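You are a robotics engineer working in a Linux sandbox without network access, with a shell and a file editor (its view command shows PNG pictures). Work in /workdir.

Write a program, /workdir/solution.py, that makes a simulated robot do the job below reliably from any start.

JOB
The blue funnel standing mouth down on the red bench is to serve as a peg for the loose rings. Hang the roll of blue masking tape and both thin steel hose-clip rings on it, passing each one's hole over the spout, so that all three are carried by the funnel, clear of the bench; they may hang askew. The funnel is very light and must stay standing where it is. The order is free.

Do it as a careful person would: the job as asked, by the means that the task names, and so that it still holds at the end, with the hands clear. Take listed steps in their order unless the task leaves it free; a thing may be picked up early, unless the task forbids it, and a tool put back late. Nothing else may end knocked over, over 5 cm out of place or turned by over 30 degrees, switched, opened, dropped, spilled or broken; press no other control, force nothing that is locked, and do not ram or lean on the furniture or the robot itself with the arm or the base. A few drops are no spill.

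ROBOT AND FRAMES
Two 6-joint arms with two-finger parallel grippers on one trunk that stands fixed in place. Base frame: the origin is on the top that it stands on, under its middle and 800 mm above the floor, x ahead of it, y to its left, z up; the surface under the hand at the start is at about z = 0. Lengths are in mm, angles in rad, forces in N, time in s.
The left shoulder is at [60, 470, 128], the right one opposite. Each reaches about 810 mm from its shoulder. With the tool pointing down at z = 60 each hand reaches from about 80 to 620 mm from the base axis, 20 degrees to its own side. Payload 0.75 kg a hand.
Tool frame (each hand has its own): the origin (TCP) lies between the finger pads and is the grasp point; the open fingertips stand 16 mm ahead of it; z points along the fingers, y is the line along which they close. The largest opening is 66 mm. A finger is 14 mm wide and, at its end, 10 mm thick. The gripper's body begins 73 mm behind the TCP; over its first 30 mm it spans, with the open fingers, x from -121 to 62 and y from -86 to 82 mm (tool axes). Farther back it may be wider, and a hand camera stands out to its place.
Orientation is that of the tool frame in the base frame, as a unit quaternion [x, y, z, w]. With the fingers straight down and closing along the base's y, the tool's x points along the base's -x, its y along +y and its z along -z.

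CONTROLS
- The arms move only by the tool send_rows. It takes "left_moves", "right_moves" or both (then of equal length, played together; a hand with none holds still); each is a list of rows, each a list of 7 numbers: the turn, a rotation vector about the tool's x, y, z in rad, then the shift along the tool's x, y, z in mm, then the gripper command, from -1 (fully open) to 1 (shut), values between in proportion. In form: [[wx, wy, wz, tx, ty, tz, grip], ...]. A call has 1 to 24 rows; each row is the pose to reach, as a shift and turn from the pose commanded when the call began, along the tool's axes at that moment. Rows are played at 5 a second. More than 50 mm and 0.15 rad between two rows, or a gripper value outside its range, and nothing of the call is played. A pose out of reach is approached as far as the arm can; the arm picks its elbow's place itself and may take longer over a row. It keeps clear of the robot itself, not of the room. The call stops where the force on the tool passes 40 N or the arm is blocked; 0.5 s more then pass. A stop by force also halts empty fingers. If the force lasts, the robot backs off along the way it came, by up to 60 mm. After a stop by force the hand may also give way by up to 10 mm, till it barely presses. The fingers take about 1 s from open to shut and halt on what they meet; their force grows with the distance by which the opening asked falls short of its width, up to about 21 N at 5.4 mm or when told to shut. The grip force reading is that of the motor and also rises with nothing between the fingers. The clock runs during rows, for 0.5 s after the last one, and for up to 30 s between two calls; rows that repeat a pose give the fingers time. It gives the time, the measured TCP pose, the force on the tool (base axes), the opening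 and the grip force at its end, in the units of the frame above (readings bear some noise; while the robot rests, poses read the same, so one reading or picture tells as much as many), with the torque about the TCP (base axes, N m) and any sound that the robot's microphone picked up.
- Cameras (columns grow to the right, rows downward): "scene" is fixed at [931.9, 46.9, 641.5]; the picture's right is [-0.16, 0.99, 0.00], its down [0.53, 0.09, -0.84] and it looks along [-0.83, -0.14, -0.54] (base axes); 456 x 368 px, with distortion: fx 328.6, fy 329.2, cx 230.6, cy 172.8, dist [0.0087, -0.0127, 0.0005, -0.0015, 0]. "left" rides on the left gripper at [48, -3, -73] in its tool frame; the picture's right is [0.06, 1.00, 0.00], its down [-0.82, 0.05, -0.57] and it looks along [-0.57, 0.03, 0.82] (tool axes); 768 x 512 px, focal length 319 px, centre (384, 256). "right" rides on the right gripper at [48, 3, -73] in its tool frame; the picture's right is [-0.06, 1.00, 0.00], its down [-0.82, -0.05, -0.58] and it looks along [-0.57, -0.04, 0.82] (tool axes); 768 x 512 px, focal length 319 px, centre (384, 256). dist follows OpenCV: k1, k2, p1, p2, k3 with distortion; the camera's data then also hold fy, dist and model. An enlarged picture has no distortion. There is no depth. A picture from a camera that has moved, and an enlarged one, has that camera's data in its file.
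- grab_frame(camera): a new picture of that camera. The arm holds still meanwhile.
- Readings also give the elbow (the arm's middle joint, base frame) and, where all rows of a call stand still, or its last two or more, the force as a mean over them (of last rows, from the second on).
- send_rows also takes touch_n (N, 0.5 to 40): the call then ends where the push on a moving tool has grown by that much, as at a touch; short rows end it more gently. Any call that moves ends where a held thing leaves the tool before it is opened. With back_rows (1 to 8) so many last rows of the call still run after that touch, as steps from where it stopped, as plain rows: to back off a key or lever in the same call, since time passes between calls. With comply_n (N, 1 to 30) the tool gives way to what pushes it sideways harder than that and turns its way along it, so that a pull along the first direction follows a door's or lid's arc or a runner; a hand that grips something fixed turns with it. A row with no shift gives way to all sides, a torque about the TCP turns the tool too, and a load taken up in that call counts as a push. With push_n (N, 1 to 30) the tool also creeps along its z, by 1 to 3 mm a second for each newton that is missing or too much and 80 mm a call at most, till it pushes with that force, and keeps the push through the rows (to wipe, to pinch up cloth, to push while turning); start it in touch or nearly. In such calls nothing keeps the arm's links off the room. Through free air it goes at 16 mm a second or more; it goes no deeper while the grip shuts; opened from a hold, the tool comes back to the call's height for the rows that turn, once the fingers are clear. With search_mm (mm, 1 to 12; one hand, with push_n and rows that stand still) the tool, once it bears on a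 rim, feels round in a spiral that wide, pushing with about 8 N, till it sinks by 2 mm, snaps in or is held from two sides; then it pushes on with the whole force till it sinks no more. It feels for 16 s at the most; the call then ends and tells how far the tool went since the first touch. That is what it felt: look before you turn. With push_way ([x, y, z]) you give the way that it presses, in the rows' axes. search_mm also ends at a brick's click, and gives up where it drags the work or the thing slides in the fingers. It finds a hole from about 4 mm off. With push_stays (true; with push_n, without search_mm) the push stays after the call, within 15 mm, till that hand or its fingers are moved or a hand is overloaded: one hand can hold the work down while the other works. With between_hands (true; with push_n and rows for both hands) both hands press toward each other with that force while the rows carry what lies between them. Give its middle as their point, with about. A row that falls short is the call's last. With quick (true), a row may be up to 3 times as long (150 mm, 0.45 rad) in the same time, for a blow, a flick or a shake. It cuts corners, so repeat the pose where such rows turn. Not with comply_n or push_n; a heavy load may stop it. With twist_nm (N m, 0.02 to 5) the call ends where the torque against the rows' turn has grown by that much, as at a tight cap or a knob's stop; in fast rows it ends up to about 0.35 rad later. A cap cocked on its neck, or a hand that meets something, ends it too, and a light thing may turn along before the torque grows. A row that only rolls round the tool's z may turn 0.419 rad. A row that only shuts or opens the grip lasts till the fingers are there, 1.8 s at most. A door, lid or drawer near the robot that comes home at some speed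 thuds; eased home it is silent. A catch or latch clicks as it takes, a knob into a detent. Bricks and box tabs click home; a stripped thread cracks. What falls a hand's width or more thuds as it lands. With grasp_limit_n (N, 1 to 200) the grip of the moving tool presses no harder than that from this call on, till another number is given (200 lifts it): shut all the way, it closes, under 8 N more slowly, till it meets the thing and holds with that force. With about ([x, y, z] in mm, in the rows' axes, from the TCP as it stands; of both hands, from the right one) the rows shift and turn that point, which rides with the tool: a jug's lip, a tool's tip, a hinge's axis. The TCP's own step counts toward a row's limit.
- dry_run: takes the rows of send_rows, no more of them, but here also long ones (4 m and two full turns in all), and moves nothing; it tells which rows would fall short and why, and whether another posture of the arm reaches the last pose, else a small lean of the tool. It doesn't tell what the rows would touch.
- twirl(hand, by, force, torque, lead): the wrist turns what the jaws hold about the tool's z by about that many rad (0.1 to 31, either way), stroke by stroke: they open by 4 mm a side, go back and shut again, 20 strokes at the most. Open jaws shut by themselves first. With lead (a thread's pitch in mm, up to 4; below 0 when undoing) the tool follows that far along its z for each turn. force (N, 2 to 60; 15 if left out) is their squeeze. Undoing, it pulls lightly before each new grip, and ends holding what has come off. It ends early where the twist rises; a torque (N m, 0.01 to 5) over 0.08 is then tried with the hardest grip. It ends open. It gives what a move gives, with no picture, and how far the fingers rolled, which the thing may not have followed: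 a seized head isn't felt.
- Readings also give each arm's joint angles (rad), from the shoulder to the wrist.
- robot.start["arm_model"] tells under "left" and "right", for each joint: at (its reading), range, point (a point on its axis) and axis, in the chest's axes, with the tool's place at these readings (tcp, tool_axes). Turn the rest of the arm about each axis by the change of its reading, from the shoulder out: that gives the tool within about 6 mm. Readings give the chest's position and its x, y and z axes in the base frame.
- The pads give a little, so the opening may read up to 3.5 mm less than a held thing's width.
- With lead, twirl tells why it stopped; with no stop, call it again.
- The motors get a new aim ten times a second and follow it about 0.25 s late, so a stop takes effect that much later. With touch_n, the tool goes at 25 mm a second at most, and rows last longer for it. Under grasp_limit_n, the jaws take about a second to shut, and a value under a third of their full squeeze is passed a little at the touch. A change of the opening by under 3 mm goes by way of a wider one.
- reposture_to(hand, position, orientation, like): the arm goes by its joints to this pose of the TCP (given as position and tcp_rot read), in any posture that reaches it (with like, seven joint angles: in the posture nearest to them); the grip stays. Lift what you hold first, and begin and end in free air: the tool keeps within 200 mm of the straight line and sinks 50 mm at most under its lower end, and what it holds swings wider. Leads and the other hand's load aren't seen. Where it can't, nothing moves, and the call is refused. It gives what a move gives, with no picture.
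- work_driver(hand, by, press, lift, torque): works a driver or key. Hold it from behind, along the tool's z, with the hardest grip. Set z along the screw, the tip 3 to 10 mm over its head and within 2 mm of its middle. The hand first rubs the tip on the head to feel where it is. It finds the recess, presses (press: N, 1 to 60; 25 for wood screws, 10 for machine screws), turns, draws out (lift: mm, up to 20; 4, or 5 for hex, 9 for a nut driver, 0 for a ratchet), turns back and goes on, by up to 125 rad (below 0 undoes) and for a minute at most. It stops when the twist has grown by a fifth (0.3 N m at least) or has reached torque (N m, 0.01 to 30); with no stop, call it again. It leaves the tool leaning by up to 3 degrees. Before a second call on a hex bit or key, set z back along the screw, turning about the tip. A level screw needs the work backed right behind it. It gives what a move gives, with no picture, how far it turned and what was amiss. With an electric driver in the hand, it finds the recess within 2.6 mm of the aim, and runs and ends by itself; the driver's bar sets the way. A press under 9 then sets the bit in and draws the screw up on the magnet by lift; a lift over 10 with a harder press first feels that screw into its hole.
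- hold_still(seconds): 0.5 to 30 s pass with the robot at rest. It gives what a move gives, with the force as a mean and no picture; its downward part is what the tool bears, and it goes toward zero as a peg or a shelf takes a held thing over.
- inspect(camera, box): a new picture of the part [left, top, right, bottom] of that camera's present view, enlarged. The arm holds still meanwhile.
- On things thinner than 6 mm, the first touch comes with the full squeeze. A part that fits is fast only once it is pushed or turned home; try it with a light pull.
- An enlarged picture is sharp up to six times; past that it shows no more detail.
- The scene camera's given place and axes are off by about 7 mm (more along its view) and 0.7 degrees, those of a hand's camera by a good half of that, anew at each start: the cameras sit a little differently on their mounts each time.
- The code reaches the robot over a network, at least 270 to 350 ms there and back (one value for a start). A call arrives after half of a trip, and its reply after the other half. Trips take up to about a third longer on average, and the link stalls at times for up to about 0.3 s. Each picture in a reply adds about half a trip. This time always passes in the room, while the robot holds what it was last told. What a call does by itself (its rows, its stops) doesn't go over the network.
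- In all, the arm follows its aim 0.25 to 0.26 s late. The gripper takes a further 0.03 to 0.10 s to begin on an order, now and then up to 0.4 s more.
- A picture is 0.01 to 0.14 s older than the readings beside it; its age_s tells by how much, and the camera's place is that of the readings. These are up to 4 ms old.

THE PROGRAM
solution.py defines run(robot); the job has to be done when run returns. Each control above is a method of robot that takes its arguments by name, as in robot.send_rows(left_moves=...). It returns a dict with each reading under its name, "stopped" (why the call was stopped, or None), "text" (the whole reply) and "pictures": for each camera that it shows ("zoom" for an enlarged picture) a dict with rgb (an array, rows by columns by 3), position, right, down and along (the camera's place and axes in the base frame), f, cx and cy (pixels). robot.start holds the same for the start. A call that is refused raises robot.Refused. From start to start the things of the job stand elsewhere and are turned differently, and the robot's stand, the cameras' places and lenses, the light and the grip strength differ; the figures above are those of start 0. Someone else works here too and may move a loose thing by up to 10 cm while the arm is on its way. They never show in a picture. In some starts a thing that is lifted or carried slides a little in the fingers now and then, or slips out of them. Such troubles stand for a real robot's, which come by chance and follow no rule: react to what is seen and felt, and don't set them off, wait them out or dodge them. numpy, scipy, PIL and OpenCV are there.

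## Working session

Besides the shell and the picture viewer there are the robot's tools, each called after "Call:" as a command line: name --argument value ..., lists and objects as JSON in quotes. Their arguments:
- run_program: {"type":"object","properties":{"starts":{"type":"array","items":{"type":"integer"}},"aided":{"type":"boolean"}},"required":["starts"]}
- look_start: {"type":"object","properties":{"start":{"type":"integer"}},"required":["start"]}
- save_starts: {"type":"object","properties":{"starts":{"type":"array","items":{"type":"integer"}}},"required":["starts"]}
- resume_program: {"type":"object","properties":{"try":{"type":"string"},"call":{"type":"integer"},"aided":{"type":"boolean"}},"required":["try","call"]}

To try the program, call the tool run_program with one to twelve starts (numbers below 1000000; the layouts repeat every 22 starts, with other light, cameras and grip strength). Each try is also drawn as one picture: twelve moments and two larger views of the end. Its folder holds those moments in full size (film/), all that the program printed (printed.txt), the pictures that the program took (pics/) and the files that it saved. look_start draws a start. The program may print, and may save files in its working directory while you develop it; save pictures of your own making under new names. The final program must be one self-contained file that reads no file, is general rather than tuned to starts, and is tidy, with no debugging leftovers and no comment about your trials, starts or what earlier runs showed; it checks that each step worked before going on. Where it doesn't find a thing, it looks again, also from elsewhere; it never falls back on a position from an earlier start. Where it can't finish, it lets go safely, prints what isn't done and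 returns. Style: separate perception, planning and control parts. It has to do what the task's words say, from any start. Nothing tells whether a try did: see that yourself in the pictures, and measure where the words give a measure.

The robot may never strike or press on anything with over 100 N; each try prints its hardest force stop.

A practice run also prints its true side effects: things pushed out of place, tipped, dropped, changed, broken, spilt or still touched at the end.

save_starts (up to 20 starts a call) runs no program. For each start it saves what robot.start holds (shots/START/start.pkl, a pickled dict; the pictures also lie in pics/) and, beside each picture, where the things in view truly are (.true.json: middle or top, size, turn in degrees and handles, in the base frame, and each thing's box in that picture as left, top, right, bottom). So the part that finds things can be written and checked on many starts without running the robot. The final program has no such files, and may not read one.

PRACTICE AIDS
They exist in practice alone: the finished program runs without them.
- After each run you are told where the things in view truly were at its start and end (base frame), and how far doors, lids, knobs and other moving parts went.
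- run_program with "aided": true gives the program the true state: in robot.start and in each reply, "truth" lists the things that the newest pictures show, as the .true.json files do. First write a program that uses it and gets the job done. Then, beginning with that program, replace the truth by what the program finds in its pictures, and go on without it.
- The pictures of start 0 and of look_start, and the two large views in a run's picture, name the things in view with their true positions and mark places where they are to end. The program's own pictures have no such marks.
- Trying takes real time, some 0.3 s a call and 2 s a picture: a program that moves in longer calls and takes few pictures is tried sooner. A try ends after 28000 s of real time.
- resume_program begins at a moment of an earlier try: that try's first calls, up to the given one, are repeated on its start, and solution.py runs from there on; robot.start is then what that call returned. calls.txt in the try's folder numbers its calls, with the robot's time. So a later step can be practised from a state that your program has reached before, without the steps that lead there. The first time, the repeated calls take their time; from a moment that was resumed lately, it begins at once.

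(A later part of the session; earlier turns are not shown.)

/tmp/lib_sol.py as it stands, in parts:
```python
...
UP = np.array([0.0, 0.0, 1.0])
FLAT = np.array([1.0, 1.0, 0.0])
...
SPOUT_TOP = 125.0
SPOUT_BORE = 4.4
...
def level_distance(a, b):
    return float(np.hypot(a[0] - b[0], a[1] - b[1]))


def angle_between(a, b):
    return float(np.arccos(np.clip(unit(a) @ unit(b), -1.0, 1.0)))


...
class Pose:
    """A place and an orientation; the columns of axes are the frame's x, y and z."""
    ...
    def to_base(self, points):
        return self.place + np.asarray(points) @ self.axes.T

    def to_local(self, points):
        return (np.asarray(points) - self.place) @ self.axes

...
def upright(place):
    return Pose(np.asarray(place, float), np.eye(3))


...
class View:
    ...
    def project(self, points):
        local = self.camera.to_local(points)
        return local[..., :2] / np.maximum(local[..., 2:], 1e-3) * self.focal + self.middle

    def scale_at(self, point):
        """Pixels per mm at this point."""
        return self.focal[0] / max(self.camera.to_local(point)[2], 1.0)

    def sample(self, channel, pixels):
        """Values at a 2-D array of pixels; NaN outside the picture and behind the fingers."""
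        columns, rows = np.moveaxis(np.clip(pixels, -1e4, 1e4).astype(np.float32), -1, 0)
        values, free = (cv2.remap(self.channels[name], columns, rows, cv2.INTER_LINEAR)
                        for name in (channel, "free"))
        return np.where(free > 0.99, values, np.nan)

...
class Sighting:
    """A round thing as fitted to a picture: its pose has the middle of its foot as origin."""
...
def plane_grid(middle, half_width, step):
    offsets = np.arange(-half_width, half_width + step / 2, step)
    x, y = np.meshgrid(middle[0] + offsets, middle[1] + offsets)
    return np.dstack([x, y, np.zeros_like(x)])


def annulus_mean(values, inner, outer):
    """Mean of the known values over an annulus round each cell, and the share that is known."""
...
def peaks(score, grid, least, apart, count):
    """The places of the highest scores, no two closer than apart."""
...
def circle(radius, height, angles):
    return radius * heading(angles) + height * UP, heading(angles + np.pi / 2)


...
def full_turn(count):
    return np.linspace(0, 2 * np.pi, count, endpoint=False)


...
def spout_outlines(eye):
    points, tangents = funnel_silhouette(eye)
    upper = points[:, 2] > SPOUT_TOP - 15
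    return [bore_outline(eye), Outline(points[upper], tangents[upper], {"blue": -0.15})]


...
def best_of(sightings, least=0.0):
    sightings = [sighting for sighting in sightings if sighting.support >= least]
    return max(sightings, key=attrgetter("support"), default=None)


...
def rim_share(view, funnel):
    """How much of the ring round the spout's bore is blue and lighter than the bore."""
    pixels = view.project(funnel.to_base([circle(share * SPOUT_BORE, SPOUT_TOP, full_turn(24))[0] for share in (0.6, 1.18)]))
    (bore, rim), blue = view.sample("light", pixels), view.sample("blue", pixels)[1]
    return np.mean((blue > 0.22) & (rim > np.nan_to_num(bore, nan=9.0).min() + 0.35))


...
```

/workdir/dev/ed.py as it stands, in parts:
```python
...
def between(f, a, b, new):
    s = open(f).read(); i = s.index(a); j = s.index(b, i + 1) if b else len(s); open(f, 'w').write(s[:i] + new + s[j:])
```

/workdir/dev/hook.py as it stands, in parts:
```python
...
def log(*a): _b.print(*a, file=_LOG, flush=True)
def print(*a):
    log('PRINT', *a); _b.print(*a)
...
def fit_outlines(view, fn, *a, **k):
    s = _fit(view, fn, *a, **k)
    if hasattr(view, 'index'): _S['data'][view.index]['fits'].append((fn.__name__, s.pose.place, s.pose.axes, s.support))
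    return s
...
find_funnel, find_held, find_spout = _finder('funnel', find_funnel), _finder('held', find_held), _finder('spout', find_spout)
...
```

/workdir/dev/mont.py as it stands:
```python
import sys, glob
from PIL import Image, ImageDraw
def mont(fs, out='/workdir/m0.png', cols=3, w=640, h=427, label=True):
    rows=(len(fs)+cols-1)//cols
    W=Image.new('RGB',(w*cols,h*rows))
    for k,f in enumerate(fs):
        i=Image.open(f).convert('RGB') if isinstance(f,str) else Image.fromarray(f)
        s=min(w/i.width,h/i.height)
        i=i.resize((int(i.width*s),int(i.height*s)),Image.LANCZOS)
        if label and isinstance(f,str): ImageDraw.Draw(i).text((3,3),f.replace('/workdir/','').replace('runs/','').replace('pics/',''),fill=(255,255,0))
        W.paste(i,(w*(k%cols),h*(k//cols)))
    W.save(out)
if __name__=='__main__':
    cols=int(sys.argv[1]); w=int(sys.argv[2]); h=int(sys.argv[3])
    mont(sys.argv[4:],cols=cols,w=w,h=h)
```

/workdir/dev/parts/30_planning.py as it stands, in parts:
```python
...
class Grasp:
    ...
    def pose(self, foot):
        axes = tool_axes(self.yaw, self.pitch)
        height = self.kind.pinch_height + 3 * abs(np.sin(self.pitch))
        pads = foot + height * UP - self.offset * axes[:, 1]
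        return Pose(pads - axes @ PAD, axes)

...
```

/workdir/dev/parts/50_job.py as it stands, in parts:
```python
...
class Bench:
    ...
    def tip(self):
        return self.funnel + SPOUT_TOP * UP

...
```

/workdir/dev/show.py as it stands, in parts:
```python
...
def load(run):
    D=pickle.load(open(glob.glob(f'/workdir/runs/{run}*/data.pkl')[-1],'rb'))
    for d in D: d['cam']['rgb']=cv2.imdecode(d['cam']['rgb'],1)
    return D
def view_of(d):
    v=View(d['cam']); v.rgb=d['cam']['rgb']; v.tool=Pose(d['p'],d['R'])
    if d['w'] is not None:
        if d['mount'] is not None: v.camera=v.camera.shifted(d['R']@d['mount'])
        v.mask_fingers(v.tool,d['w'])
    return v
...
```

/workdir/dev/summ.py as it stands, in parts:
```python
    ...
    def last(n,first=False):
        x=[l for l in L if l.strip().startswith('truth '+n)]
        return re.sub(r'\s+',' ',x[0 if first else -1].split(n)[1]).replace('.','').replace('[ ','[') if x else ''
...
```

View /workdir/m0.png

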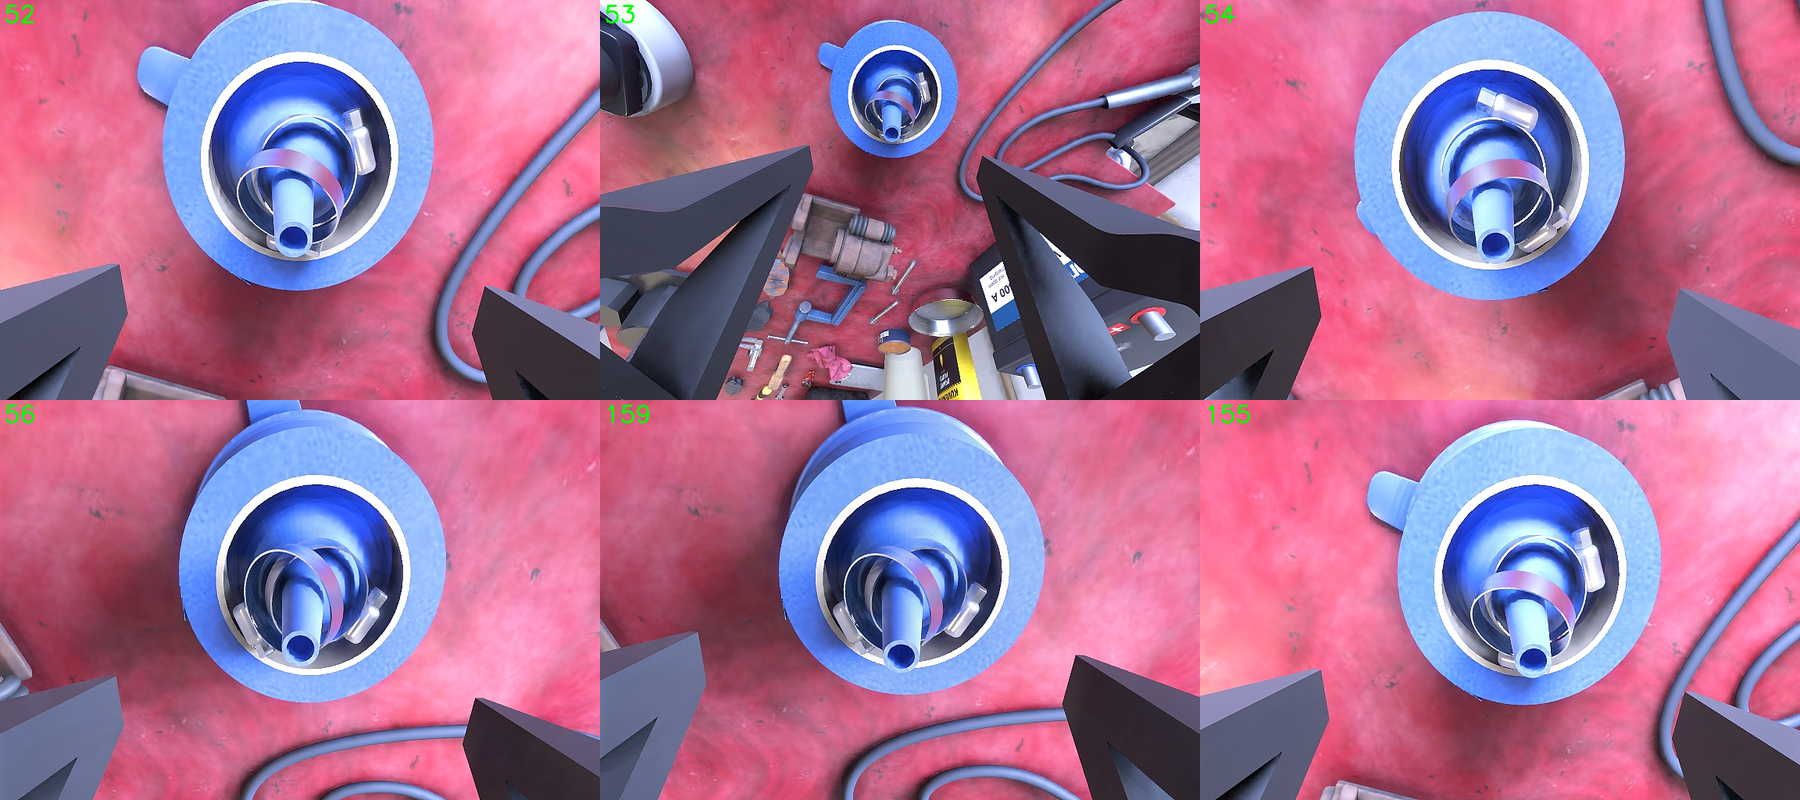

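```bash
cd /workdir/dev; cat common.py | head -40; cat > t22.py <<'EOF'
from show import *
D=load('030_start56')
for i in (52,53,54,56,155,157,159):
    v=view_of(D[i]); expected=np.array([231.4,101.5,125.]); half_width=40
    step = 0.4
    grid = plane_grid(expected, half_width + 8, step) + expected[2] * UP
    light, blue = (v.sample(name, v.project(grid)) for name in ("light", "blue"))
    bore, known = annulus_mean(light, 0, 0.7 * SPOUT_BORE / step)
    rim, rim_blue = (annulus_mean(image, 1.05 * SPOUT_BORE / step, 1.3 * SPOUT_BORE / step)[0] for image in (light, blue))
    score = np.where(known > 0.6, (rim - bore) * np.clip(rim_blue / 0.3, 0, 1), 0.0)
    print(i)
    for place in peaks(score, grid, 0.1, 6, 6):
        j=np.unravel_index(np.linalg.norm(grid-place,axis=-1).argmin(),score.shape)
        fit=fit_outlines(v, spout_outlines, upright(place - SPOUT_TOP * UP), (1.5, 0.8, 0.4),(20, 20, 10), 0.004, tolerance=0.2)
        print('  ',place, 'score %.2f contrast %.2f blue %.2f'%(score[j],(rim-bore)[j],rim_blue[j]), 'sup %.2f rim %.2f'%(fit.support, rim_share(v,fit.pose)), fit.pose.to_base(SPOUT_TOP*UP))
EOF
python3 t22.py
```

```text
import sys, pickle, glob, json, time
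sys.path.insert(0,'/workdir/dev')
from mont import mont
for f in sorted(glob.glob('/workdir/dev/parts/[1-3]*.py')): exec(compile(open(f).read(),f,'exec'))
np.set_printoptions(precision=2, suppress=True, linewidth=200)
def truepos(d):
    t=d['truth']; f=t['funnel'][0]; y=np.radians(f['yaw'])
    F=np.array(f['centre'])*[1,1,0]-10*np.array([np.cos(y),np.sin(y),0])
    T=np.array(t['masking tape'][0]['centre'])*[1,1,0]
    Cs=[np.array(c['centre'])*[1,1,0]+3.5*np.array([-np.sin(np.radians(c['yaw'])),np.cos(np.radians(c['yaw'])),0]) for c in t['hose clip']]
    return F,T,Cs
def loadD(f):
    D=pickle.load(open(f,'rb'))
    DD=[d for d in D if d['tag']=='survey']
    sh=mount_error([View(d['cam']) for d in DD],Pose(DD[0]['p'],DD[0]['R']),DD[0]['w'])
    for d in D: d['mount']=sh
    return D
def mkview(d):
    v=View(d['cam']); v.rgb=d['cam']['rgb']
    if not d['tag'].startswith('scene'):
        v.camera=v.camera.shifted(d['R']@d['mount']); v.mask_fingers(Pose(d['p'],d['R']),d['w'])
    return v
def drawfit(im,v,s,fn,col=(255,255,0)):
    for o in fn(s.pose.to_local(v.camera.place)):
        for u in v.project(s.pose.to_base(o.points)):
            if np.abs(u).max()<5000: cv2.circle(im,tuple(u.round().astype(int)),1,col,-1)
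52
   [230.6 102.3 125. ] score 1.02 contrast 1.24 blue 0.25 sup 0.96 rim 0.42 [231.42 101.57 126.91]
   [230.2 131.9 125. ] score 0.72 contrast 0.73 blue 0.30 sup 0.60 rim 0.58 [235.5  125.92  88.36]
   [199.8 117.5 125. ] score 0.69 contrast 0.69 blue 0.34 sup 0.32 rim 0.38 [199.25 111.25  96.48]
   [199.8 123.9 125. ] score 0.59 contrast 0.59 blue 0.38 sup 0.17 rim 0.42 [199.73 120.42 105.01]
   [227.8 144.7 125. ] score 0.56 contrast 0.56 blue 0.30 sup 0.40 rim 0.38 [225.63 143.85 122.54]
   [201.4 129.9 125. ] score 0.52 contrast 0.52 blue 0.39 sup 0.25 rim 0.42 [201.36 125.86 104.06]
53
   [231.4 101.9 125. ] score 1.28 contrast 1.28 blue 0.33 sup 1.00 rim 0.96 [231.38 101.76 127.49]
   [199.8 117.9 125. ] score 0.72 contrast 0.72 blue 0.38 sup 0.60 rim 0.33 [200.32 116.56 116.23]
   [199.8 124.3 125. ] score 0.68 contrast 0.68 blue 0.44 sup 0.40 rim 0.33 [199.68 120.7  102.36]
   [233.4 143.9 125. ] score 0.66 contrast 0.83 blue 0.24 sup 0.57 rim 0.25 [241.17 140.11  86.94]
   [227.4 144.7 125. ] score 0.63 contrast 0.63 blue 0.32 sup 0.53 rim 0.25 [225.87 143.87 120.75]
   [231.  131.9 125. ] score 0.62 contrast 0.62 blue 0.34 sup 0.56 rim 0.67 [232.74 128.49 107.54]
54
   [231.4 102.7 125. ] score 1.04 contrast 1.17 blue 0.27 sup 0.92 rim 0.21 [231.44 101.95 127.97]
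   [248.2 129.5 125. ] score 0.69 contrast 0.75 blue 0.28 sup 0.33 rim 0.67 [246.54 125.42 105.52]
   [258.6 135.1 125. ] score 0.64 contrast 0.77 blue 0.25 sup 0.23 rim 0.12 [257.72 132.08 108.51]
   [252.6 141.5 125. ] score 0.60 contrast 0.68 blue 0.27 sup 0.23 rim 0.12 [251.06 138.46 103.87]
   [261.  129.5 125. ] score 0.57 contrast 0.69 blue 0.25 sup 0.25 rim 0.33 [260.47 126.91 114.19]
   [217.  128.7 125. ] score 0.52 contrast 0.61 blue 0.26 sup 0.58 rim 0.33 [219.55 132.24 131.39]
56
   [231.4 102.3 125. ] score 1.09 contrast 1.14 blue 0.29 sup 0.88 rim 0.08 [231.99 101.29 126.65]
   [198.6  91.1 125. ] score 0.77 contrast 0.77 blue 0.30 sup 0.23 rim 0.33 [199.04  92.31 128.36]
   [191.8 101.9 125. ] score 0.65 contrast 0.65 blue 0.37 sup 0.12 rim 0.50 [192.73 102.51 129.99]
   [211.8 100.7 125. ] score 0.64 contrast 0.64 blue 0.32 sup 0.46 rim 0.79 [211.57 102.02 133.33]
   [194.6  95.9 125. ] score 0.59 contrast 0.59 blue 0.36 sup 0.17 rim 0.38 [198.11  93.99 107.19]
   [191.  110.3 125. ] score 0.58 contrast 0.58 blue 0.35 sup 0.12 rim 0.46 [192.12 110.29 128.25]
155
   [230.2 101.9 125. ] score 0.92 contrast 1.23 blue 0.22 sup 0.77 rim 0.04 [231.31 101.6  126.24]
   [196.6 116.3 125. ] score 0.67 contrast 0.67 blue 0.33 sup 0.50 rim 0.42 [197.76 108.39  90.03]
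   [227.  131.9 125. ] score 0.66 contrast 0.75 blue 0.27 sup 0.32 rim 0.42 [224.79 131.71 129.13]
   [196.6 125.9 125. ] score 0.59 contrast 0.59 blue 0.35 sup 0.15 rim 0.29 [197.87 127.22 130.  ]
   [224.2 145.1 125. ] score 0.57 contrast 0.57 blue 0.30 sup 0.33 rim 0.50 [221.45 144.54 133.38]
   [214.2 111.9 125. ] score 0.55 contrast 0.59 blue 0.28 sup 0.38 rim 0.67 [214.22 109.15 112.51]
157
   [231.4 103.1 125. ] score 0.98 contrast 1.10 blue 0.27 sup 0.96 rim 0.38 [231.41 102.03 127.48]
   [242.6 131.5 125. ] score 0.70 contrast 0.71 blue 0.30 sup 0.50 rim 0.54 [242.83 129.55 103.66]
   [213.4 128.7 125. ] score 0.63 contrast 0.67 blue 0.28 sup 0.54 rim 0.38 [216.39 132.01 134.13]
   [248.6 142.3 125. ] score 0.60 contrast 0.75 blue 0.24 sup 0.15 rim 0.33 [248.8  143.82 128.46]
   [254.2 137.1 125. ] score 0.57 contrast 0.87 blue 0.20 sup 0.20 rim 0.29 [255.15 137.12 118.01]
   [215.4 134.7 125. ] score 0.55 contrast 0.55 blue 0.32 sup 0.44 rim 0.50 [218.26 135.55 131.57]
159
   [231.  101.9 125. ] score 1.23 contrast 1.26 blue 0.29 sup 0.68 rim 0.08 [232.78 101.46 124.3 ]
   [194.2  92.3 125. ] score 0.79 contrast 0.79 blue 0.31 sup 0.54 rim 0.33 [200.6   89.19  92.54]
   [207.8 101.9 125. ] score 0.63 contrast 0.63 blue 0.33 sup 0.54 rim 0.79 [206.29 103.57 136.68]
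   [190.2  97.1 125. ] score 0.61 contrast 0.61 blue 0.35 sup 0.20 rim 0.42 [189.95  98.74 131.34]
   [203.4 132.3 125. ] score 0.57 contrast 0.57 blue 0.30 sup 0.44 rim 0.42 [199.36 129.21 139.68]
   [188.6 119.5 125. ] score 0.56 contrast 0.56 blue 0.36 sup 0.33 rim 0.38 [196.35 120.86  86.46]
```

```bash
cd /workdir/dev; cat ev.py | head -50; cat > t23.py <<'EOF'
import re,glob,numpy as np
np.set_printoptions(precision=1, suppress=True, linewidth=200)
rows=[]
for f in sorted(glob.glob('/workdir/runs/0[23][0-9]_*/log.txt')):
    stage='';k=0;last=None
    for l in open(f):
        if l.startswith('> '): stage=l.split()[1];k=0
        if l.startswith('< '): stage='after_'+l.split()[1];k=0
        m=re.match(r'\s+#(\d+) rows (\w) n=(\d+) d=\[(.*?)\] t=\S+ p=\[(.*?)\]',l)
        if m: last=(m[2],np.array(m[4].split(),float),np.array(m[5].split(),float),m[1])
        m=re.match(r'\s+err \[(.*?)\]',l)
        if m and last:
            e=np.array(m[1].split(),float); sh=np.array([60,470 if last[0]=='l' else -470])
            rows.append((f.split('/')[3],stage,k,last[0],np.linalg.norm(last[2][:2]-sh),e,last[1],last[3])); k+=1
for st in ('carry_to_spout','close_in','after_close_in'):
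    R=[r for r in rows if r[1]==st]
    z=np.array([r[5][2] for r in R]); h=np.array([np.hypot(*r[5][:2]) for r in R])
    print(st,len(R),'z pct',np.percentile(z,[0,2,10,50,90,98,100]),'h',np.percentile(h,[50,90,98,100]))
    for r in sorted(R,key=lambda r:r[5][2])[:7]: print('    ',r[0],r[7],r[2],r[3],'%.0f'%r[4],r[5],r[6])
EOF
python3 t23.py
```

```text
import sys,glob,re
# ev.py run [before] [k-th PRINT ...]
L=open(glob.glob(f'/workdir/runs/{sys.argv[1]}*/log.txt')[-1]).read().split('\n')
n=int(sys.argv[2]) if len(sys.argv)>2 else 12
M=[]
for l in L:
    if l.startswith('     err') and M:
        for j in range(len(M)-1,-1,-1):
            if ' rows ' in M[j]: M[j]+=' e'+l.split('err')[1].split(']')[0]+']'; break
    else: M.append(l)
M=[re.sub(r'\s+',' ',re.sub(r' d=\[[^\]]*\]| t=[\d.]+','',l)).replace('[ ','[').replace(' ]',']')[:175] for l in M]
P=[i for i,l in enumerate(M) if l.startswith('PRINT') and 'Done' not in l]
if len(sys.argv)>3 and sys.argv[3].startswith('#'):
    i=[i for i,l in enumerate(M) if l.strip().startswith(sys.argv[3]+' ')][0]; print('\n'.join(M[i:i+n]))
else:
  for k,i in enumerate(P):
    if len(sys.argv)>3 and str(k) not in sys.argv[3:]: continue
    print('-----',k); print('\n'.join(M[max(0,i-n):i+3]))
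carry_to_spout 105 z pct [-13.4 -11.2  -4.7  -0.1   1.8   3.3   4.1] h [1.5 3.4 5.  7.9]
     030_start63 214 1 r 549 [ -0.2   0.7 -13.4] [ 9.   7.1 -1.1]
     030_start63 200 0 r 554 [ -0.9  -0.  -13.3] [ 118.5 -240.7 -130.4]
     030_start48 85 0 r 604 [  4.2   0.2 -11.3] [-22.4  -0.3   4.6]
     030_start64 126 0 r 598 [-4.5  0.9 -9.7] [-23.  -26.1  11.2]
     030_start63 140 0 l 450 [-0.7  1.4 -6.4] [-0.2  6.4 16.4]
     030_start59 38 2 l 321 [ 1.6  0.8 -6.1] [ -6.1 -13.   -1.6]
     030_start59 173 0 r 589 [-6.1 -4.8 -6. ] [-11.1 -11.4  20. ]
close_in 196 z pct [-14.1  -7.9  -4.2  -1.1   0.9   1.8   3. ] h [1.2 2.5 3.6 4.5]
     030_start58 87 1 r 569 [ -2.3  -0.9 -14.1] [34.5  8.7 -5.3]
     030_start59 175 0 r 591 [ 4.4 -1.  -8.8] [ 1.5 -4.1  3.2]
     030_start63 220 3 r 548 [-0.4 -0.9 -8.6] [0.2 1.5 1. ]
     030_start63 142 0 l 445 [-1.7  1.  -8.2] [ 7.1 -0.4 23.2]
     030_start62 62 1 l 433 [-1.2 -2.3 -7.9] [4.3 6.9 1.9]
     030_start64 165 1 l 411 [ 0.9  1.1 -7.6] [41.  -4.1 -9.4]
     030_start64 79 1 l 400 [-2.   0.3 -7.5] [ 8.5  3.6 -4.8]
after_close_in 183 z pct [-5.7 -5.1 -3.7 -0.9  0.9  1.8  3.3] h [1.3 2.6 3.8 5.7]
     030_start48 93 1 r 577 [-0.3 -1.5 -5.7] [-3.3  2.4 -5. ]
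     020_start8 94 3 r 558 [ 3.7 -1.7 -5.6] [-21.    6.7  54.2]
     030_start48 92 0 r 577 [ 1.7 -2.2 -5.6] [24.7  3.  62.8]
     030_start64 136 3 r 572 [-1.3 -2.1 -5.3] [27.  -1.6 59. ]
     030_start63 224 2 r 552 [ 0.5  0.3 -5. ] [-25.9   2.9  52. ]
     030_start63 147 1 l 415 [ 1.2 -0.7 -4.9] [ -4.2   2.5 -15. ]
     030_start63 150 3 l 411 [-1.   1.5 -4.9] [ 5.  -4.8 53.7]
```

```bash
cd /workdir/dev; cat > t24.py <<'EOF'
from show import *
import re,os
out=[]
for f in sorted(glob.glob('/workdir/runs/0[123][0-9]_*/data.pkl')):
    run=f.split('/')[3]
    if run<'016': continue
    truth={};cur=None
    for l in open(f.replace('data.pkl','log.txt')):
        m=re.match(r'\s+truth funnel \[(.*?)\] t(\d+)',l)
        if m: cur=np.array(m[1].split(),float)
        m=re.match(r'\s+#\d+ look (\d+)',l)
        if m: truth[int(m[1])]=cur
    D=pickle.load(open(f,'rb'))
    for i,d in enumerate(D):
        fits=[x for x in d['fits'] if x[0]=='spout_outlines']
        if not fits or truth.get(i) is None: continue
        d['cam']['rgb']=cv2.imdecode(d['cam']['rgb'],1)
        v=view_of(d)
        for n,p,R,s in fits:
            P=Pose(p,R); tip=P.to_base(SPOUT_TOP*UP); eye=v.camera.place
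            q=eye+(tip-eye)*(eye[2]-125)/(eye[2]-tip[2])
            px=v.project(P.to_base([circle(sh*SPOUT_BORE,SPOUT_TOP,full_turn(24))[0] for sh in (0.3,0.6,1.18)]))
            c=v.project(tip); sc=v.scale_at(tip)
            M=np.array([[sc/4,0,c[0]-32*sc/4],[0,sc/4,c[1]-32*sc/4]])
            crop=cv2.warpAffine(v.rgb,M,(64,64),flags=cv2.INTER_LINEAR|cv2.WARP_INVERSE_MAP)
            out.append(dict(run=run,i=i,s=s,z=tip[2],dist=level_distance(q,truth[i]),light=v.sample('light',px),blue=v.sample('blue',px),crop=crop,scale=sc,q=q,old=rim_share(v,P)))
pickle.dump(out,open('spouts.pkl','wb')); print(len(out))
EOF
time python3 t24.py
```

```text
1465
real	0m33.702s
user	0m29.864s
sys	0m3.858s
```

```bash
cd /workdir/dev; cat > t25.py <<'EOF'
import pickle,numpy as np,cv2,sys
from collections import defaultdict
O=pickle.load(open('spouts.pkl','rb'))
def feat(o,thr=0.1):
    L,B=o['light'],o['blue']
    dark=np.nanmin(np.nan_to_num(L[1],nan=9))
    o['lighter']=np.mean(L[2]>dark+0.35); o['rimblue']=np.mean(B[2]>thr); o['rb']=np.nanmedian(B[2]); o['bb']=np.nanmedian(B[:2]); o['bbmin']=np.nanpercentile(B[:2],15)
    o['contrast']=np.nanpercentile(L[2],20)-np.nanmedian(L[:2])
    o['share']=np.mean((L[2]>dark+0.35)&(B[2]>thr))
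import warnings; warnings.simplefilter('ignore')
for o in O: feat(o)
def sheet(os_,key,name,cols=24):
    ims=[]
    for o in os_:
        im=np.zeros((76,64,3),np.uint8); im[:64]=o['crop']; cv2.putText(im,key(o),(0,74),0,0.33,(255,255,0) if o['dist']<25 else (255,80,80),1); ims.append(im)
    while len(ims)%cols: ims.append(np.zeros_like(ims[0]))
    cv2.imwrite(name,np.vstack([np.hstack(ims[i:i+cols]) for i in range(0,len(ims),cols)])[...,::-1])
if __name__=='__main__':
    S=sorted(O,key=lambda o:-o['s']*o['share'])
    S=[o for o in S if 0.3<o['s']*o['share']<0.72]
    print(len(S))
    sheet(S[:264],lambda o:'%.2f %.2f'%(o['s']*o['share'],o['contrast']),'/workdir/m0.png')
EOF
python3 t25.py
```

```text
183
```

View /workdir/m0.png

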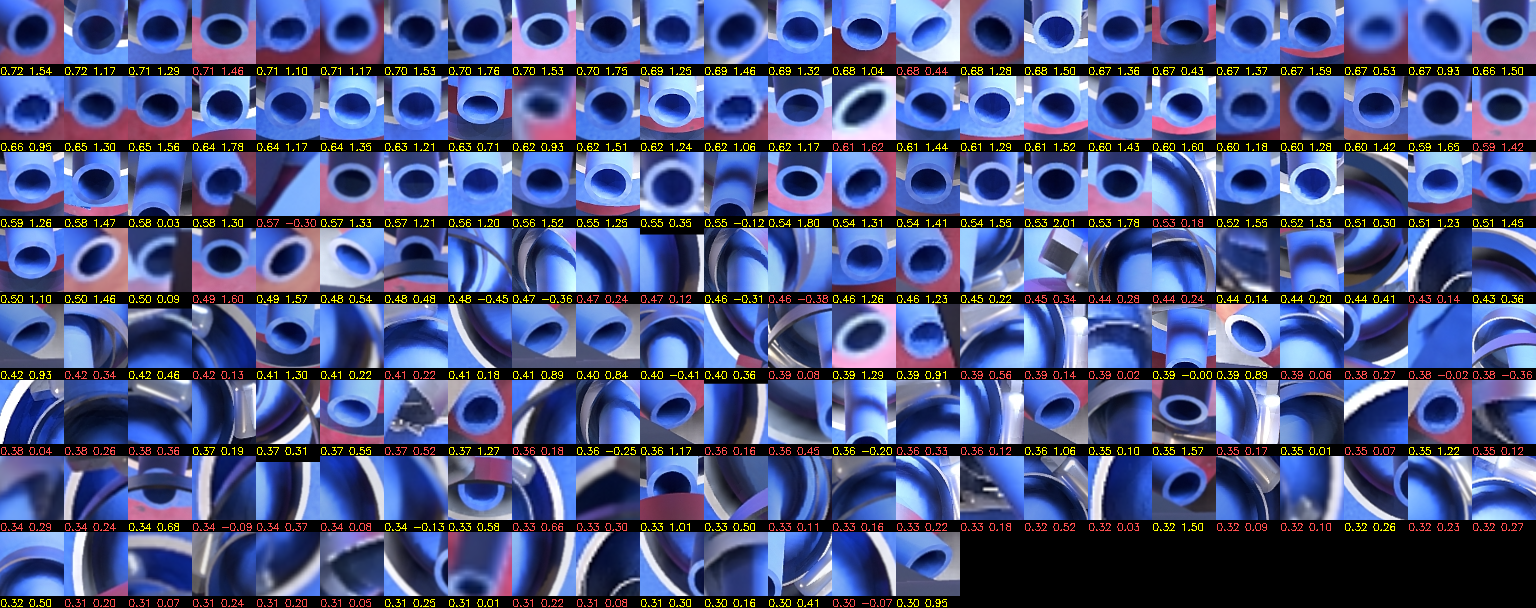

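```bash
cd /workdir/dev; cat > t26.py <<'EOF'
from t25 import *
for o in O:
    L,B=o['light'],o['blue']
    bore=np.nanmedian(L[:2])
    o['c']=np.percentile(np.nan_to_num(L[2]-bore,nan=0),20)
    o['new']=o['s']*np.clip(o['c']/0.9,0,1)*(o['bb']>0.15)
S=sorted(O,key=lambda o:-o['new'])
print(sum(o['new']>0.55 for o in O), sum(o['s']*o['old']>0.45 for o in O))
S=[o for o in S if 0.13<o['new']<0.55]
print(len(S))
sheet(S[:264],lambda o:'%.2f %.2f'%(o['new'],o['bb']),'/workdir/m0.png')
T=[o for o in O if o['new']>0.55]
print(np.percentile([o['bb'] for o in T],[0,1,5,50]),np.percentile([o['rb'] for o in T],[0,1,5,50]),np.percentile([o['dist'] for o in T],[50,90,99,100]))
EOF
python3 t26.py
```

```text
395 393
81
[0.23540083 0.25866695 0.31050448 0.52746558] [0.05426194 0.10002002 0.20157844 0.34552872] [12.70149948 19.80004606 27.38068917 35.98687049]
```

View /workdir/m0.png

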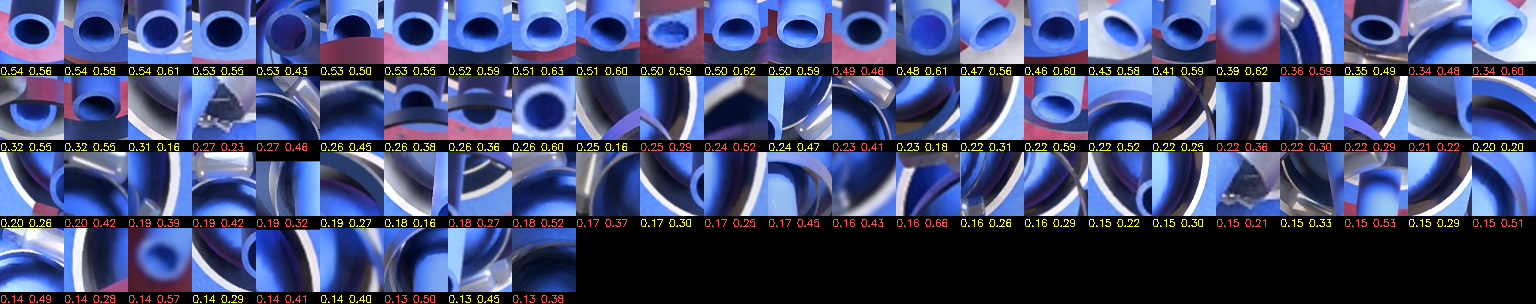

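```bash
cd /workdir/dev; cp -r parts parts_030; cat > /tmp/e.py <<'EOF'
import sys; sys.path.insert(0,'/workdir/dev')
from ed import *
between(F,'def rim_share(view, funnel):','def find_held(','''def bore_likeness(view, funnel):
    """From 0 to 1: how clearly the spout's bore is blue, and darker than its rim all round."""
    rings = [circle(share * SPOUT_BORE, SPOUT_TOP, full_turn(24))[0] for share in (0.3, 0.6, 1.18)]
    light, blue = (np.nan_to_num(view.sample(name, view.project(funnel.to_base(rings)))) for name in ("light", "blue"))
    contrast = np.percentile(light[2], 20) - np.median(light[:2])
    return float(np.clip(contrast / 0.9, 0, 1) * (np.median(blue[:2]) > 0.15))


def find_spout(view, expected, half_width):
    """The middle of the spout's tip: a dark blue disc in a lighter rim."""
    step = 0.4
    grid = plane_grid(expected, half_width + 8, step) + expected[2] * UP
    light, blue = (view.sample(name, view.project(grid)) for name in ("light", "blue"))
    bore, known = annulus_mean(light, 0, 0.7 * SPOUT_BORE / step)
    rim = annulus_mean(light, 1.05 * SPOUT_BORE / step, 1.3 * SPOUT_BORE / step)[0]
    blueness = np.clip(annulus_mean(blue, 0, 1.3 * SPOUT_BORE / step)[0] / 0.3, 0, 1)
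    score = np.where(known > 0.6, (rim - bore) * blueness, 0.0)
    fits = [fit_outlines(view, spout_outlines, upright(place - SPOUT_TOP * UP), (1.5, 0.8, 0.4),
                         (20, 20, 10), 0.004, tolerance=0.2) for place in peaks(score, grid, 0.2, 6, 5)]
    spout = best_of((Sighting(fit.pose, fit.support * bore_likeness(view, fit.pose)) for fit in fits), 0.4)
    return spout.pose.to_base(SPOUT_TOP * UP) if spout else None


''')
EOF
cat ed.py; python3 /tmp/e.py; grep -n "def find_held" parts/25*
```

```text
B, P, F, L, C, J = ['/workdir/dev/parts/%s.py' % n for n in ('10_basics', '20_perception', '25_finding', '30_planning', '40_control', '50_job')]
def sub(f, a, b, n=1):
    s = open(f).read(); assert s.count(a) >= 1, (f, a); open(f, 'w').write(s.replace(a, b) if n == 0 else s.replace(a, b, n))
def between(f, a, b, new):
    s = open(f).read(); i = s.index(a); j = s.index(b, i + 1) if b else len(s); open(f, 'w').write(s[:i] + new + s[j:])
74:def find_held(view, circles, pinch, last):
```

```bash
cd /workdir/dev; cat > t27.py <<'EOF'
from show import *
import re,os
from multiprocessing import Pool
def one(f):
    out=[]
    run=f.split('/')[3]
    truth={};cur=None;old={};k=None
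    for l in open(f.replace('data.pkl','log.txt')):
        m=re.match(r'\s+truth funnel \[(.*?)\] t(\d+)',l)
        if m: cur=np.array(m[1].split(),float)
        m=re.match(r'\s+#\d+ look (\d+)',l)
        if m: k=int(m[1]); truth[k]=cur
        m=re.match(r'\s+fit spout at \[(.*?)\]',l)
        if m: old[k]=np.array(m[1].split(),float)
    D=pickle.load(open(f,'rb'))
    for i,d in enumerate(D):
        fits=[x for x in d['fits'] if x[0]=='spout_outlines']
        if not fits or truth.get(i) is None: continue
        d['cam']['rgb']=cv2.imdecode(d['cam']['rgb'],1)
        v=view_of(d)
        exp=truth[i]*FLAT+125*UP
        tip=find_spout(v,exp,50)
        c=v.project(exp if tip is None else tip); sc=v.scale_at(exp)*(4 if tip is None else 1)
        M=np.array([[sc/4,0,c[0]-32*sc/4],[0,sc/4,c[1]-32*sc/4]])
        crop=cv2.warpAffine(v.rgb,M,(64,64),flags=cv2.INTER_LINEAR|cv2.WARP_INVERSE_MAP)
        out.append(dict(run=run,i=i,tip=tip,old=old.get(i),crop=crop,dist=0 if tip is None else level_distance(tip,exp)))
    return out
if __name__=='__main__':
    fs=[f for f in sorted(glob.glob('/workdir/runs/0[123][0-9]_*/data.pkl')) if f.split('/')[3]>='016']
    O=sum(Pool(2).map(one,fs,1),[])
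    pickle.dump(O,open('spouts2.pkl','wb'))
EOF
time OMP_NUM_THREADS=1 python3 t27.py; cat > t28.py <<'EOF'
from t25 import sheet
import pickle,numpy as np
O=pickle.load(open('spouts2.pkl','rb'))
same=[o for o in O if o['tip'] is not None and o['old'] is not None and np.linalg.norm(o['tip']-o['old'])<4]
diff=[o for o in O if o['tip'] is not None and o['old'] is not None and np.linalg.norm(o['tip']-o['old'])>=4]
new=[o for o in O if o['tip'] is not None and o['old'] is None]
lost=[o for o in O if o['tip'] is None and o['old'] is not None]
none=[o for o in O if o['tip'] is None and o['old'] is None]
print(len(same),len(diff),len(new),len(lost),len(none))
for n,L in zip('dnl-',(diff,new,lost,none)):
    for o in L: o['tag']=n
sheet(diff+new+lost+none,lambda o:'%s%s/%s/%d'%(o['tag'],o['run'][1:3],o['run'][9:],o['i']),'/workdir/m0.png',cols=20)
EOF
python3 t28.py
```

```text
377 3 33 9 80
real	2m8.868s
user	4m10.048s
sys	0m1.985s
```

View /workdir/m0.png

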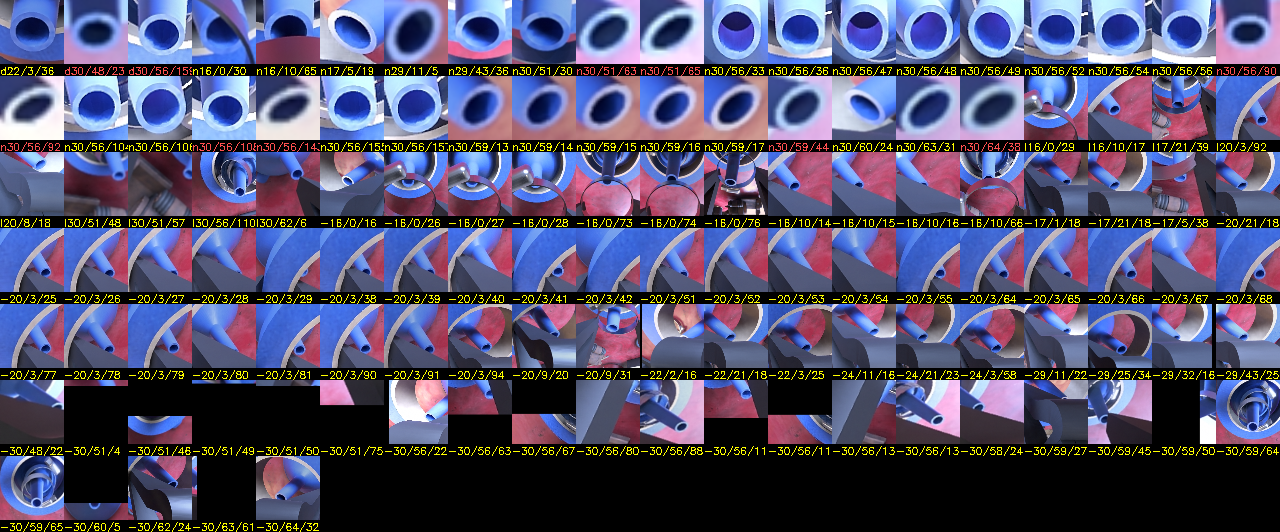

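```bash
cd /workdir/dev; cat > t22.py <<'EOF'
from show import *
ims=[]
for run,idx,expected in (('030_start59',(64,65),[181,69,125.]),('030_start56',(110,),[231,101,125.]),('030_start51',(48,57),[220,58,125.])):
  D=load(run)
  for i in idx:
    v=view_of(D[i]); expected=np.array(expected); half_width=50
    step = 0.4
    grid = plane_grid(expected, half_width + 8, step) + expected[2] * UP
    light, blue = (v.sample(name, v.project(grid)) for name in ("light", "blue"))
    bore, known = annulus_mean(light, 0, 0.7 * SPOUT_BORE / step)
    rim = annulus_mean(light, 1.05 * SPOUT_BORE / step, 1.3 * SPOUT_BORE / step)[0]
    blueness = np.clip(annulus_mean(blue, 0, 1.3 * SPOUT_BORE / step)[0] / 0.3, 0, 1)
    score = np.where(known > 0.6, (rim - bore) * blueness, 0.0)
    print(run,i); im=v.rgb.copy()
    for k,place in enumerate(peaks(score, grid, 0.1, 6, 8)):
        j=np.unravel_index(np.linalg.norm(grid-place,axis=-1).argmin(),score.shape)
        fit=fit_outlines(v, spout_outlines, upright(place - SPOUT_TOP * UP), (1.5, 0.8, 0.4),(20, 20, 10), 0.004, tolerance=0.2)
        cv2.putText(im,str(k),tuple(v.project(place).astype(int)),0,0.5,(255,255,0),1)
        if fit.support>0.5: print('  ',k,place, 'score %.2f'%(score[j]), 'sup %.2f like %.2f'%(fit.support, bore_likeness(v,fit.pose)), fit.pose.to_base(SPOUT_TOP*UP))
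    ims.append(im)
mont(ims,cols=3,w=600,h=400)
EOF
python3 t22.py
```

```text
030_start59 64
030_start59 65
   0 [184.6  81.4 125. ] score 1.48 sup 0.68 like 0.40 [200.69  87.68  95.99]
030_start56 110
   0 [232.2 101.8 125. ] score 1.45 sup 0.77 like 1.00 [233.39 101.18 123.22]
   1 [193.4  91.8 125. ] score 0.92 sup 0.76 like 0.08 [201.55  87.56  90.42]
   2 [198.2  87.8 125. ] score 0.80 sup 0.68 like 0.00 [200.96  87.34 107.93]
   5 [189.4  96.6 125. ] score 0.65 sup 0.58 like 0.00 [194.28  94.12 109.8 ]
030_start51 48
   0 [247.6  71.6 125. ] score 0.82 sup 0.67 like 0.57 [252.8   64.91 117.26]
   1 [189.6 107.2 125. ] score 0.77 sup 0.54 like 0.12 [194.48 101.83 112.22]
030_start51 57
   0 [238.8  85.6 125. ] score 0.69 sup 0.79 like 0.23 [242.87  78.5  118.22]
```

View /workdir/m0.png

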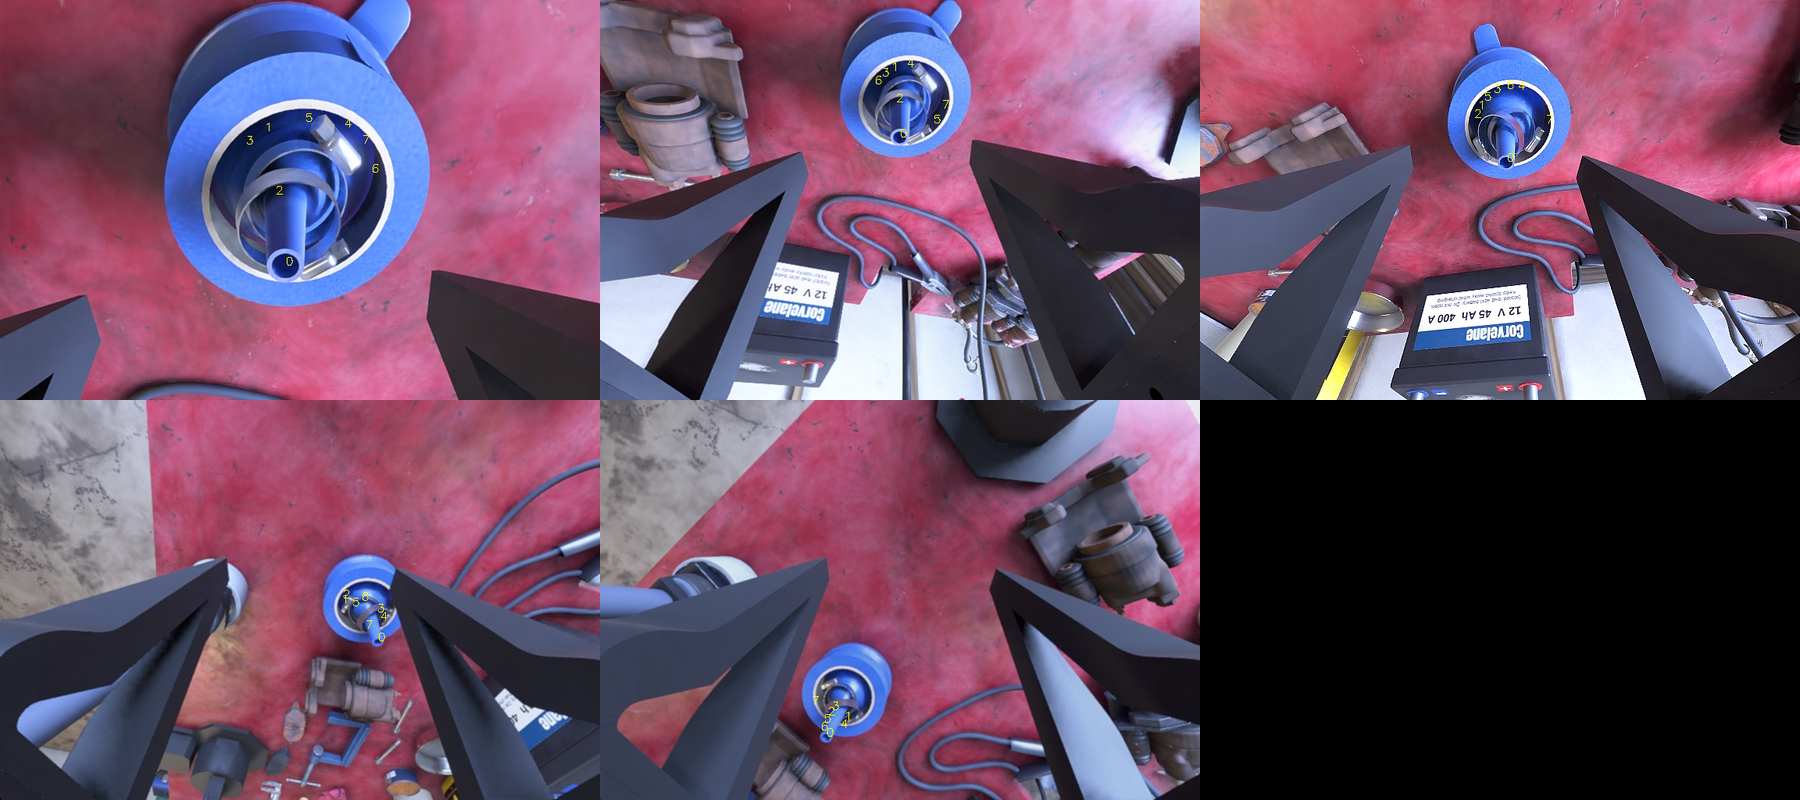

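```bash
cd /workdir/dev; cat > t22.py <<'EOF'
from show import *
ims=[]
for run,idx,expected in (('030_start59',(64,65),[181,69,125.]),('030_start51',(48,57),[220,58,125.])):
  D=load(run)
  for i in idx:
    v=view_of(D[i]); expected=np.array(expected); half_width=50
    step = 0.4
    grid = plane_grid(expected, half_width + 8, step) + expected[2] * UP
    light, blue = (v.sample(name, v.project(grid)) for name in ("light", "blue"))
    bore, known = annulus_mean(light, 0, 0.7 * SPOUT_BORE / step)
    rim = annulus_mean(light, 1.05 * SPOUT_BORE / step, 1.3 * SPOUT_BORE / step)[0]
    blueness = np.clip(annulus_mean(blue, 0, 1.3 * SPOUT_BORE / step)[0] / 0.3, 0, 1)
    score = np.where(known > 0.6, (rim - bore) * blueness, 0.0)
    place=peaks(score, grid, 0.1, 6, 8)[0]
    g=upright(place - SPOUT_TOP * UP)
    fit=fit_outlines(v, spout_outlines, g, (1.5, 0.8, 0.4),(20, 20, 10), 0.004, tolerance=0.2)
    print(run,i,fit.support,bore_likeness(v,fit.pose),bore_likeness(v,g),place,fit.pose.to_base(125*UP),angle_between(v.camera.place-place,UP))
    c=v.project(place); sc=v.scale_at(place); k=400/(22*sc)
    M=np.array([[1/k,0,c[0]-200/k],[0,1/k,c[1]-200/k]])
    im=cv2.warpAffine(v.rgb,M,(400,400),flags=cv2.INTER_LINEAR|cv2.WARP_INVERSE_MAP)
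    for P,col in ((g,(0,255,0)),(fit.pose,(255,255,0))):
        for o in spout_outlines(P.to_local(v.camera.place)):
            for u in v.project(P.to_base(o.points)): cv2.circle(im,tuple(((u-c)*k+200).round().astype(int)),2,col,-1)
    ims.append(im)
mont(ims,cols=4,w=400,h=400)
EOF
python3 t22.py
```

```text
030_start59 64 0.35714285714285715 0.5142561793327332 1.0 [184.6  81.4 125. ] [195.61  85.71 104.83] 0.5579796271896608
030_start59 65 0.6785714285714286 0.39799797534942627 1.0 [184.6  81.4 125. ] [200.69  87.68  95.99] 0.5579417594954096
030_start51 48 0.6666666666666666 0.5650690197944641 0.8540068864822388 [247.6  71.6 125. ] [252.8   64.91 117.26] 0.7415611533579893
030_start51 57 0.7894736842105263 0.22619301080703735 0.8130651116371155 [238.8  85.6 125. ] [242.87  78.5  118.22] 0.743901534461536
```

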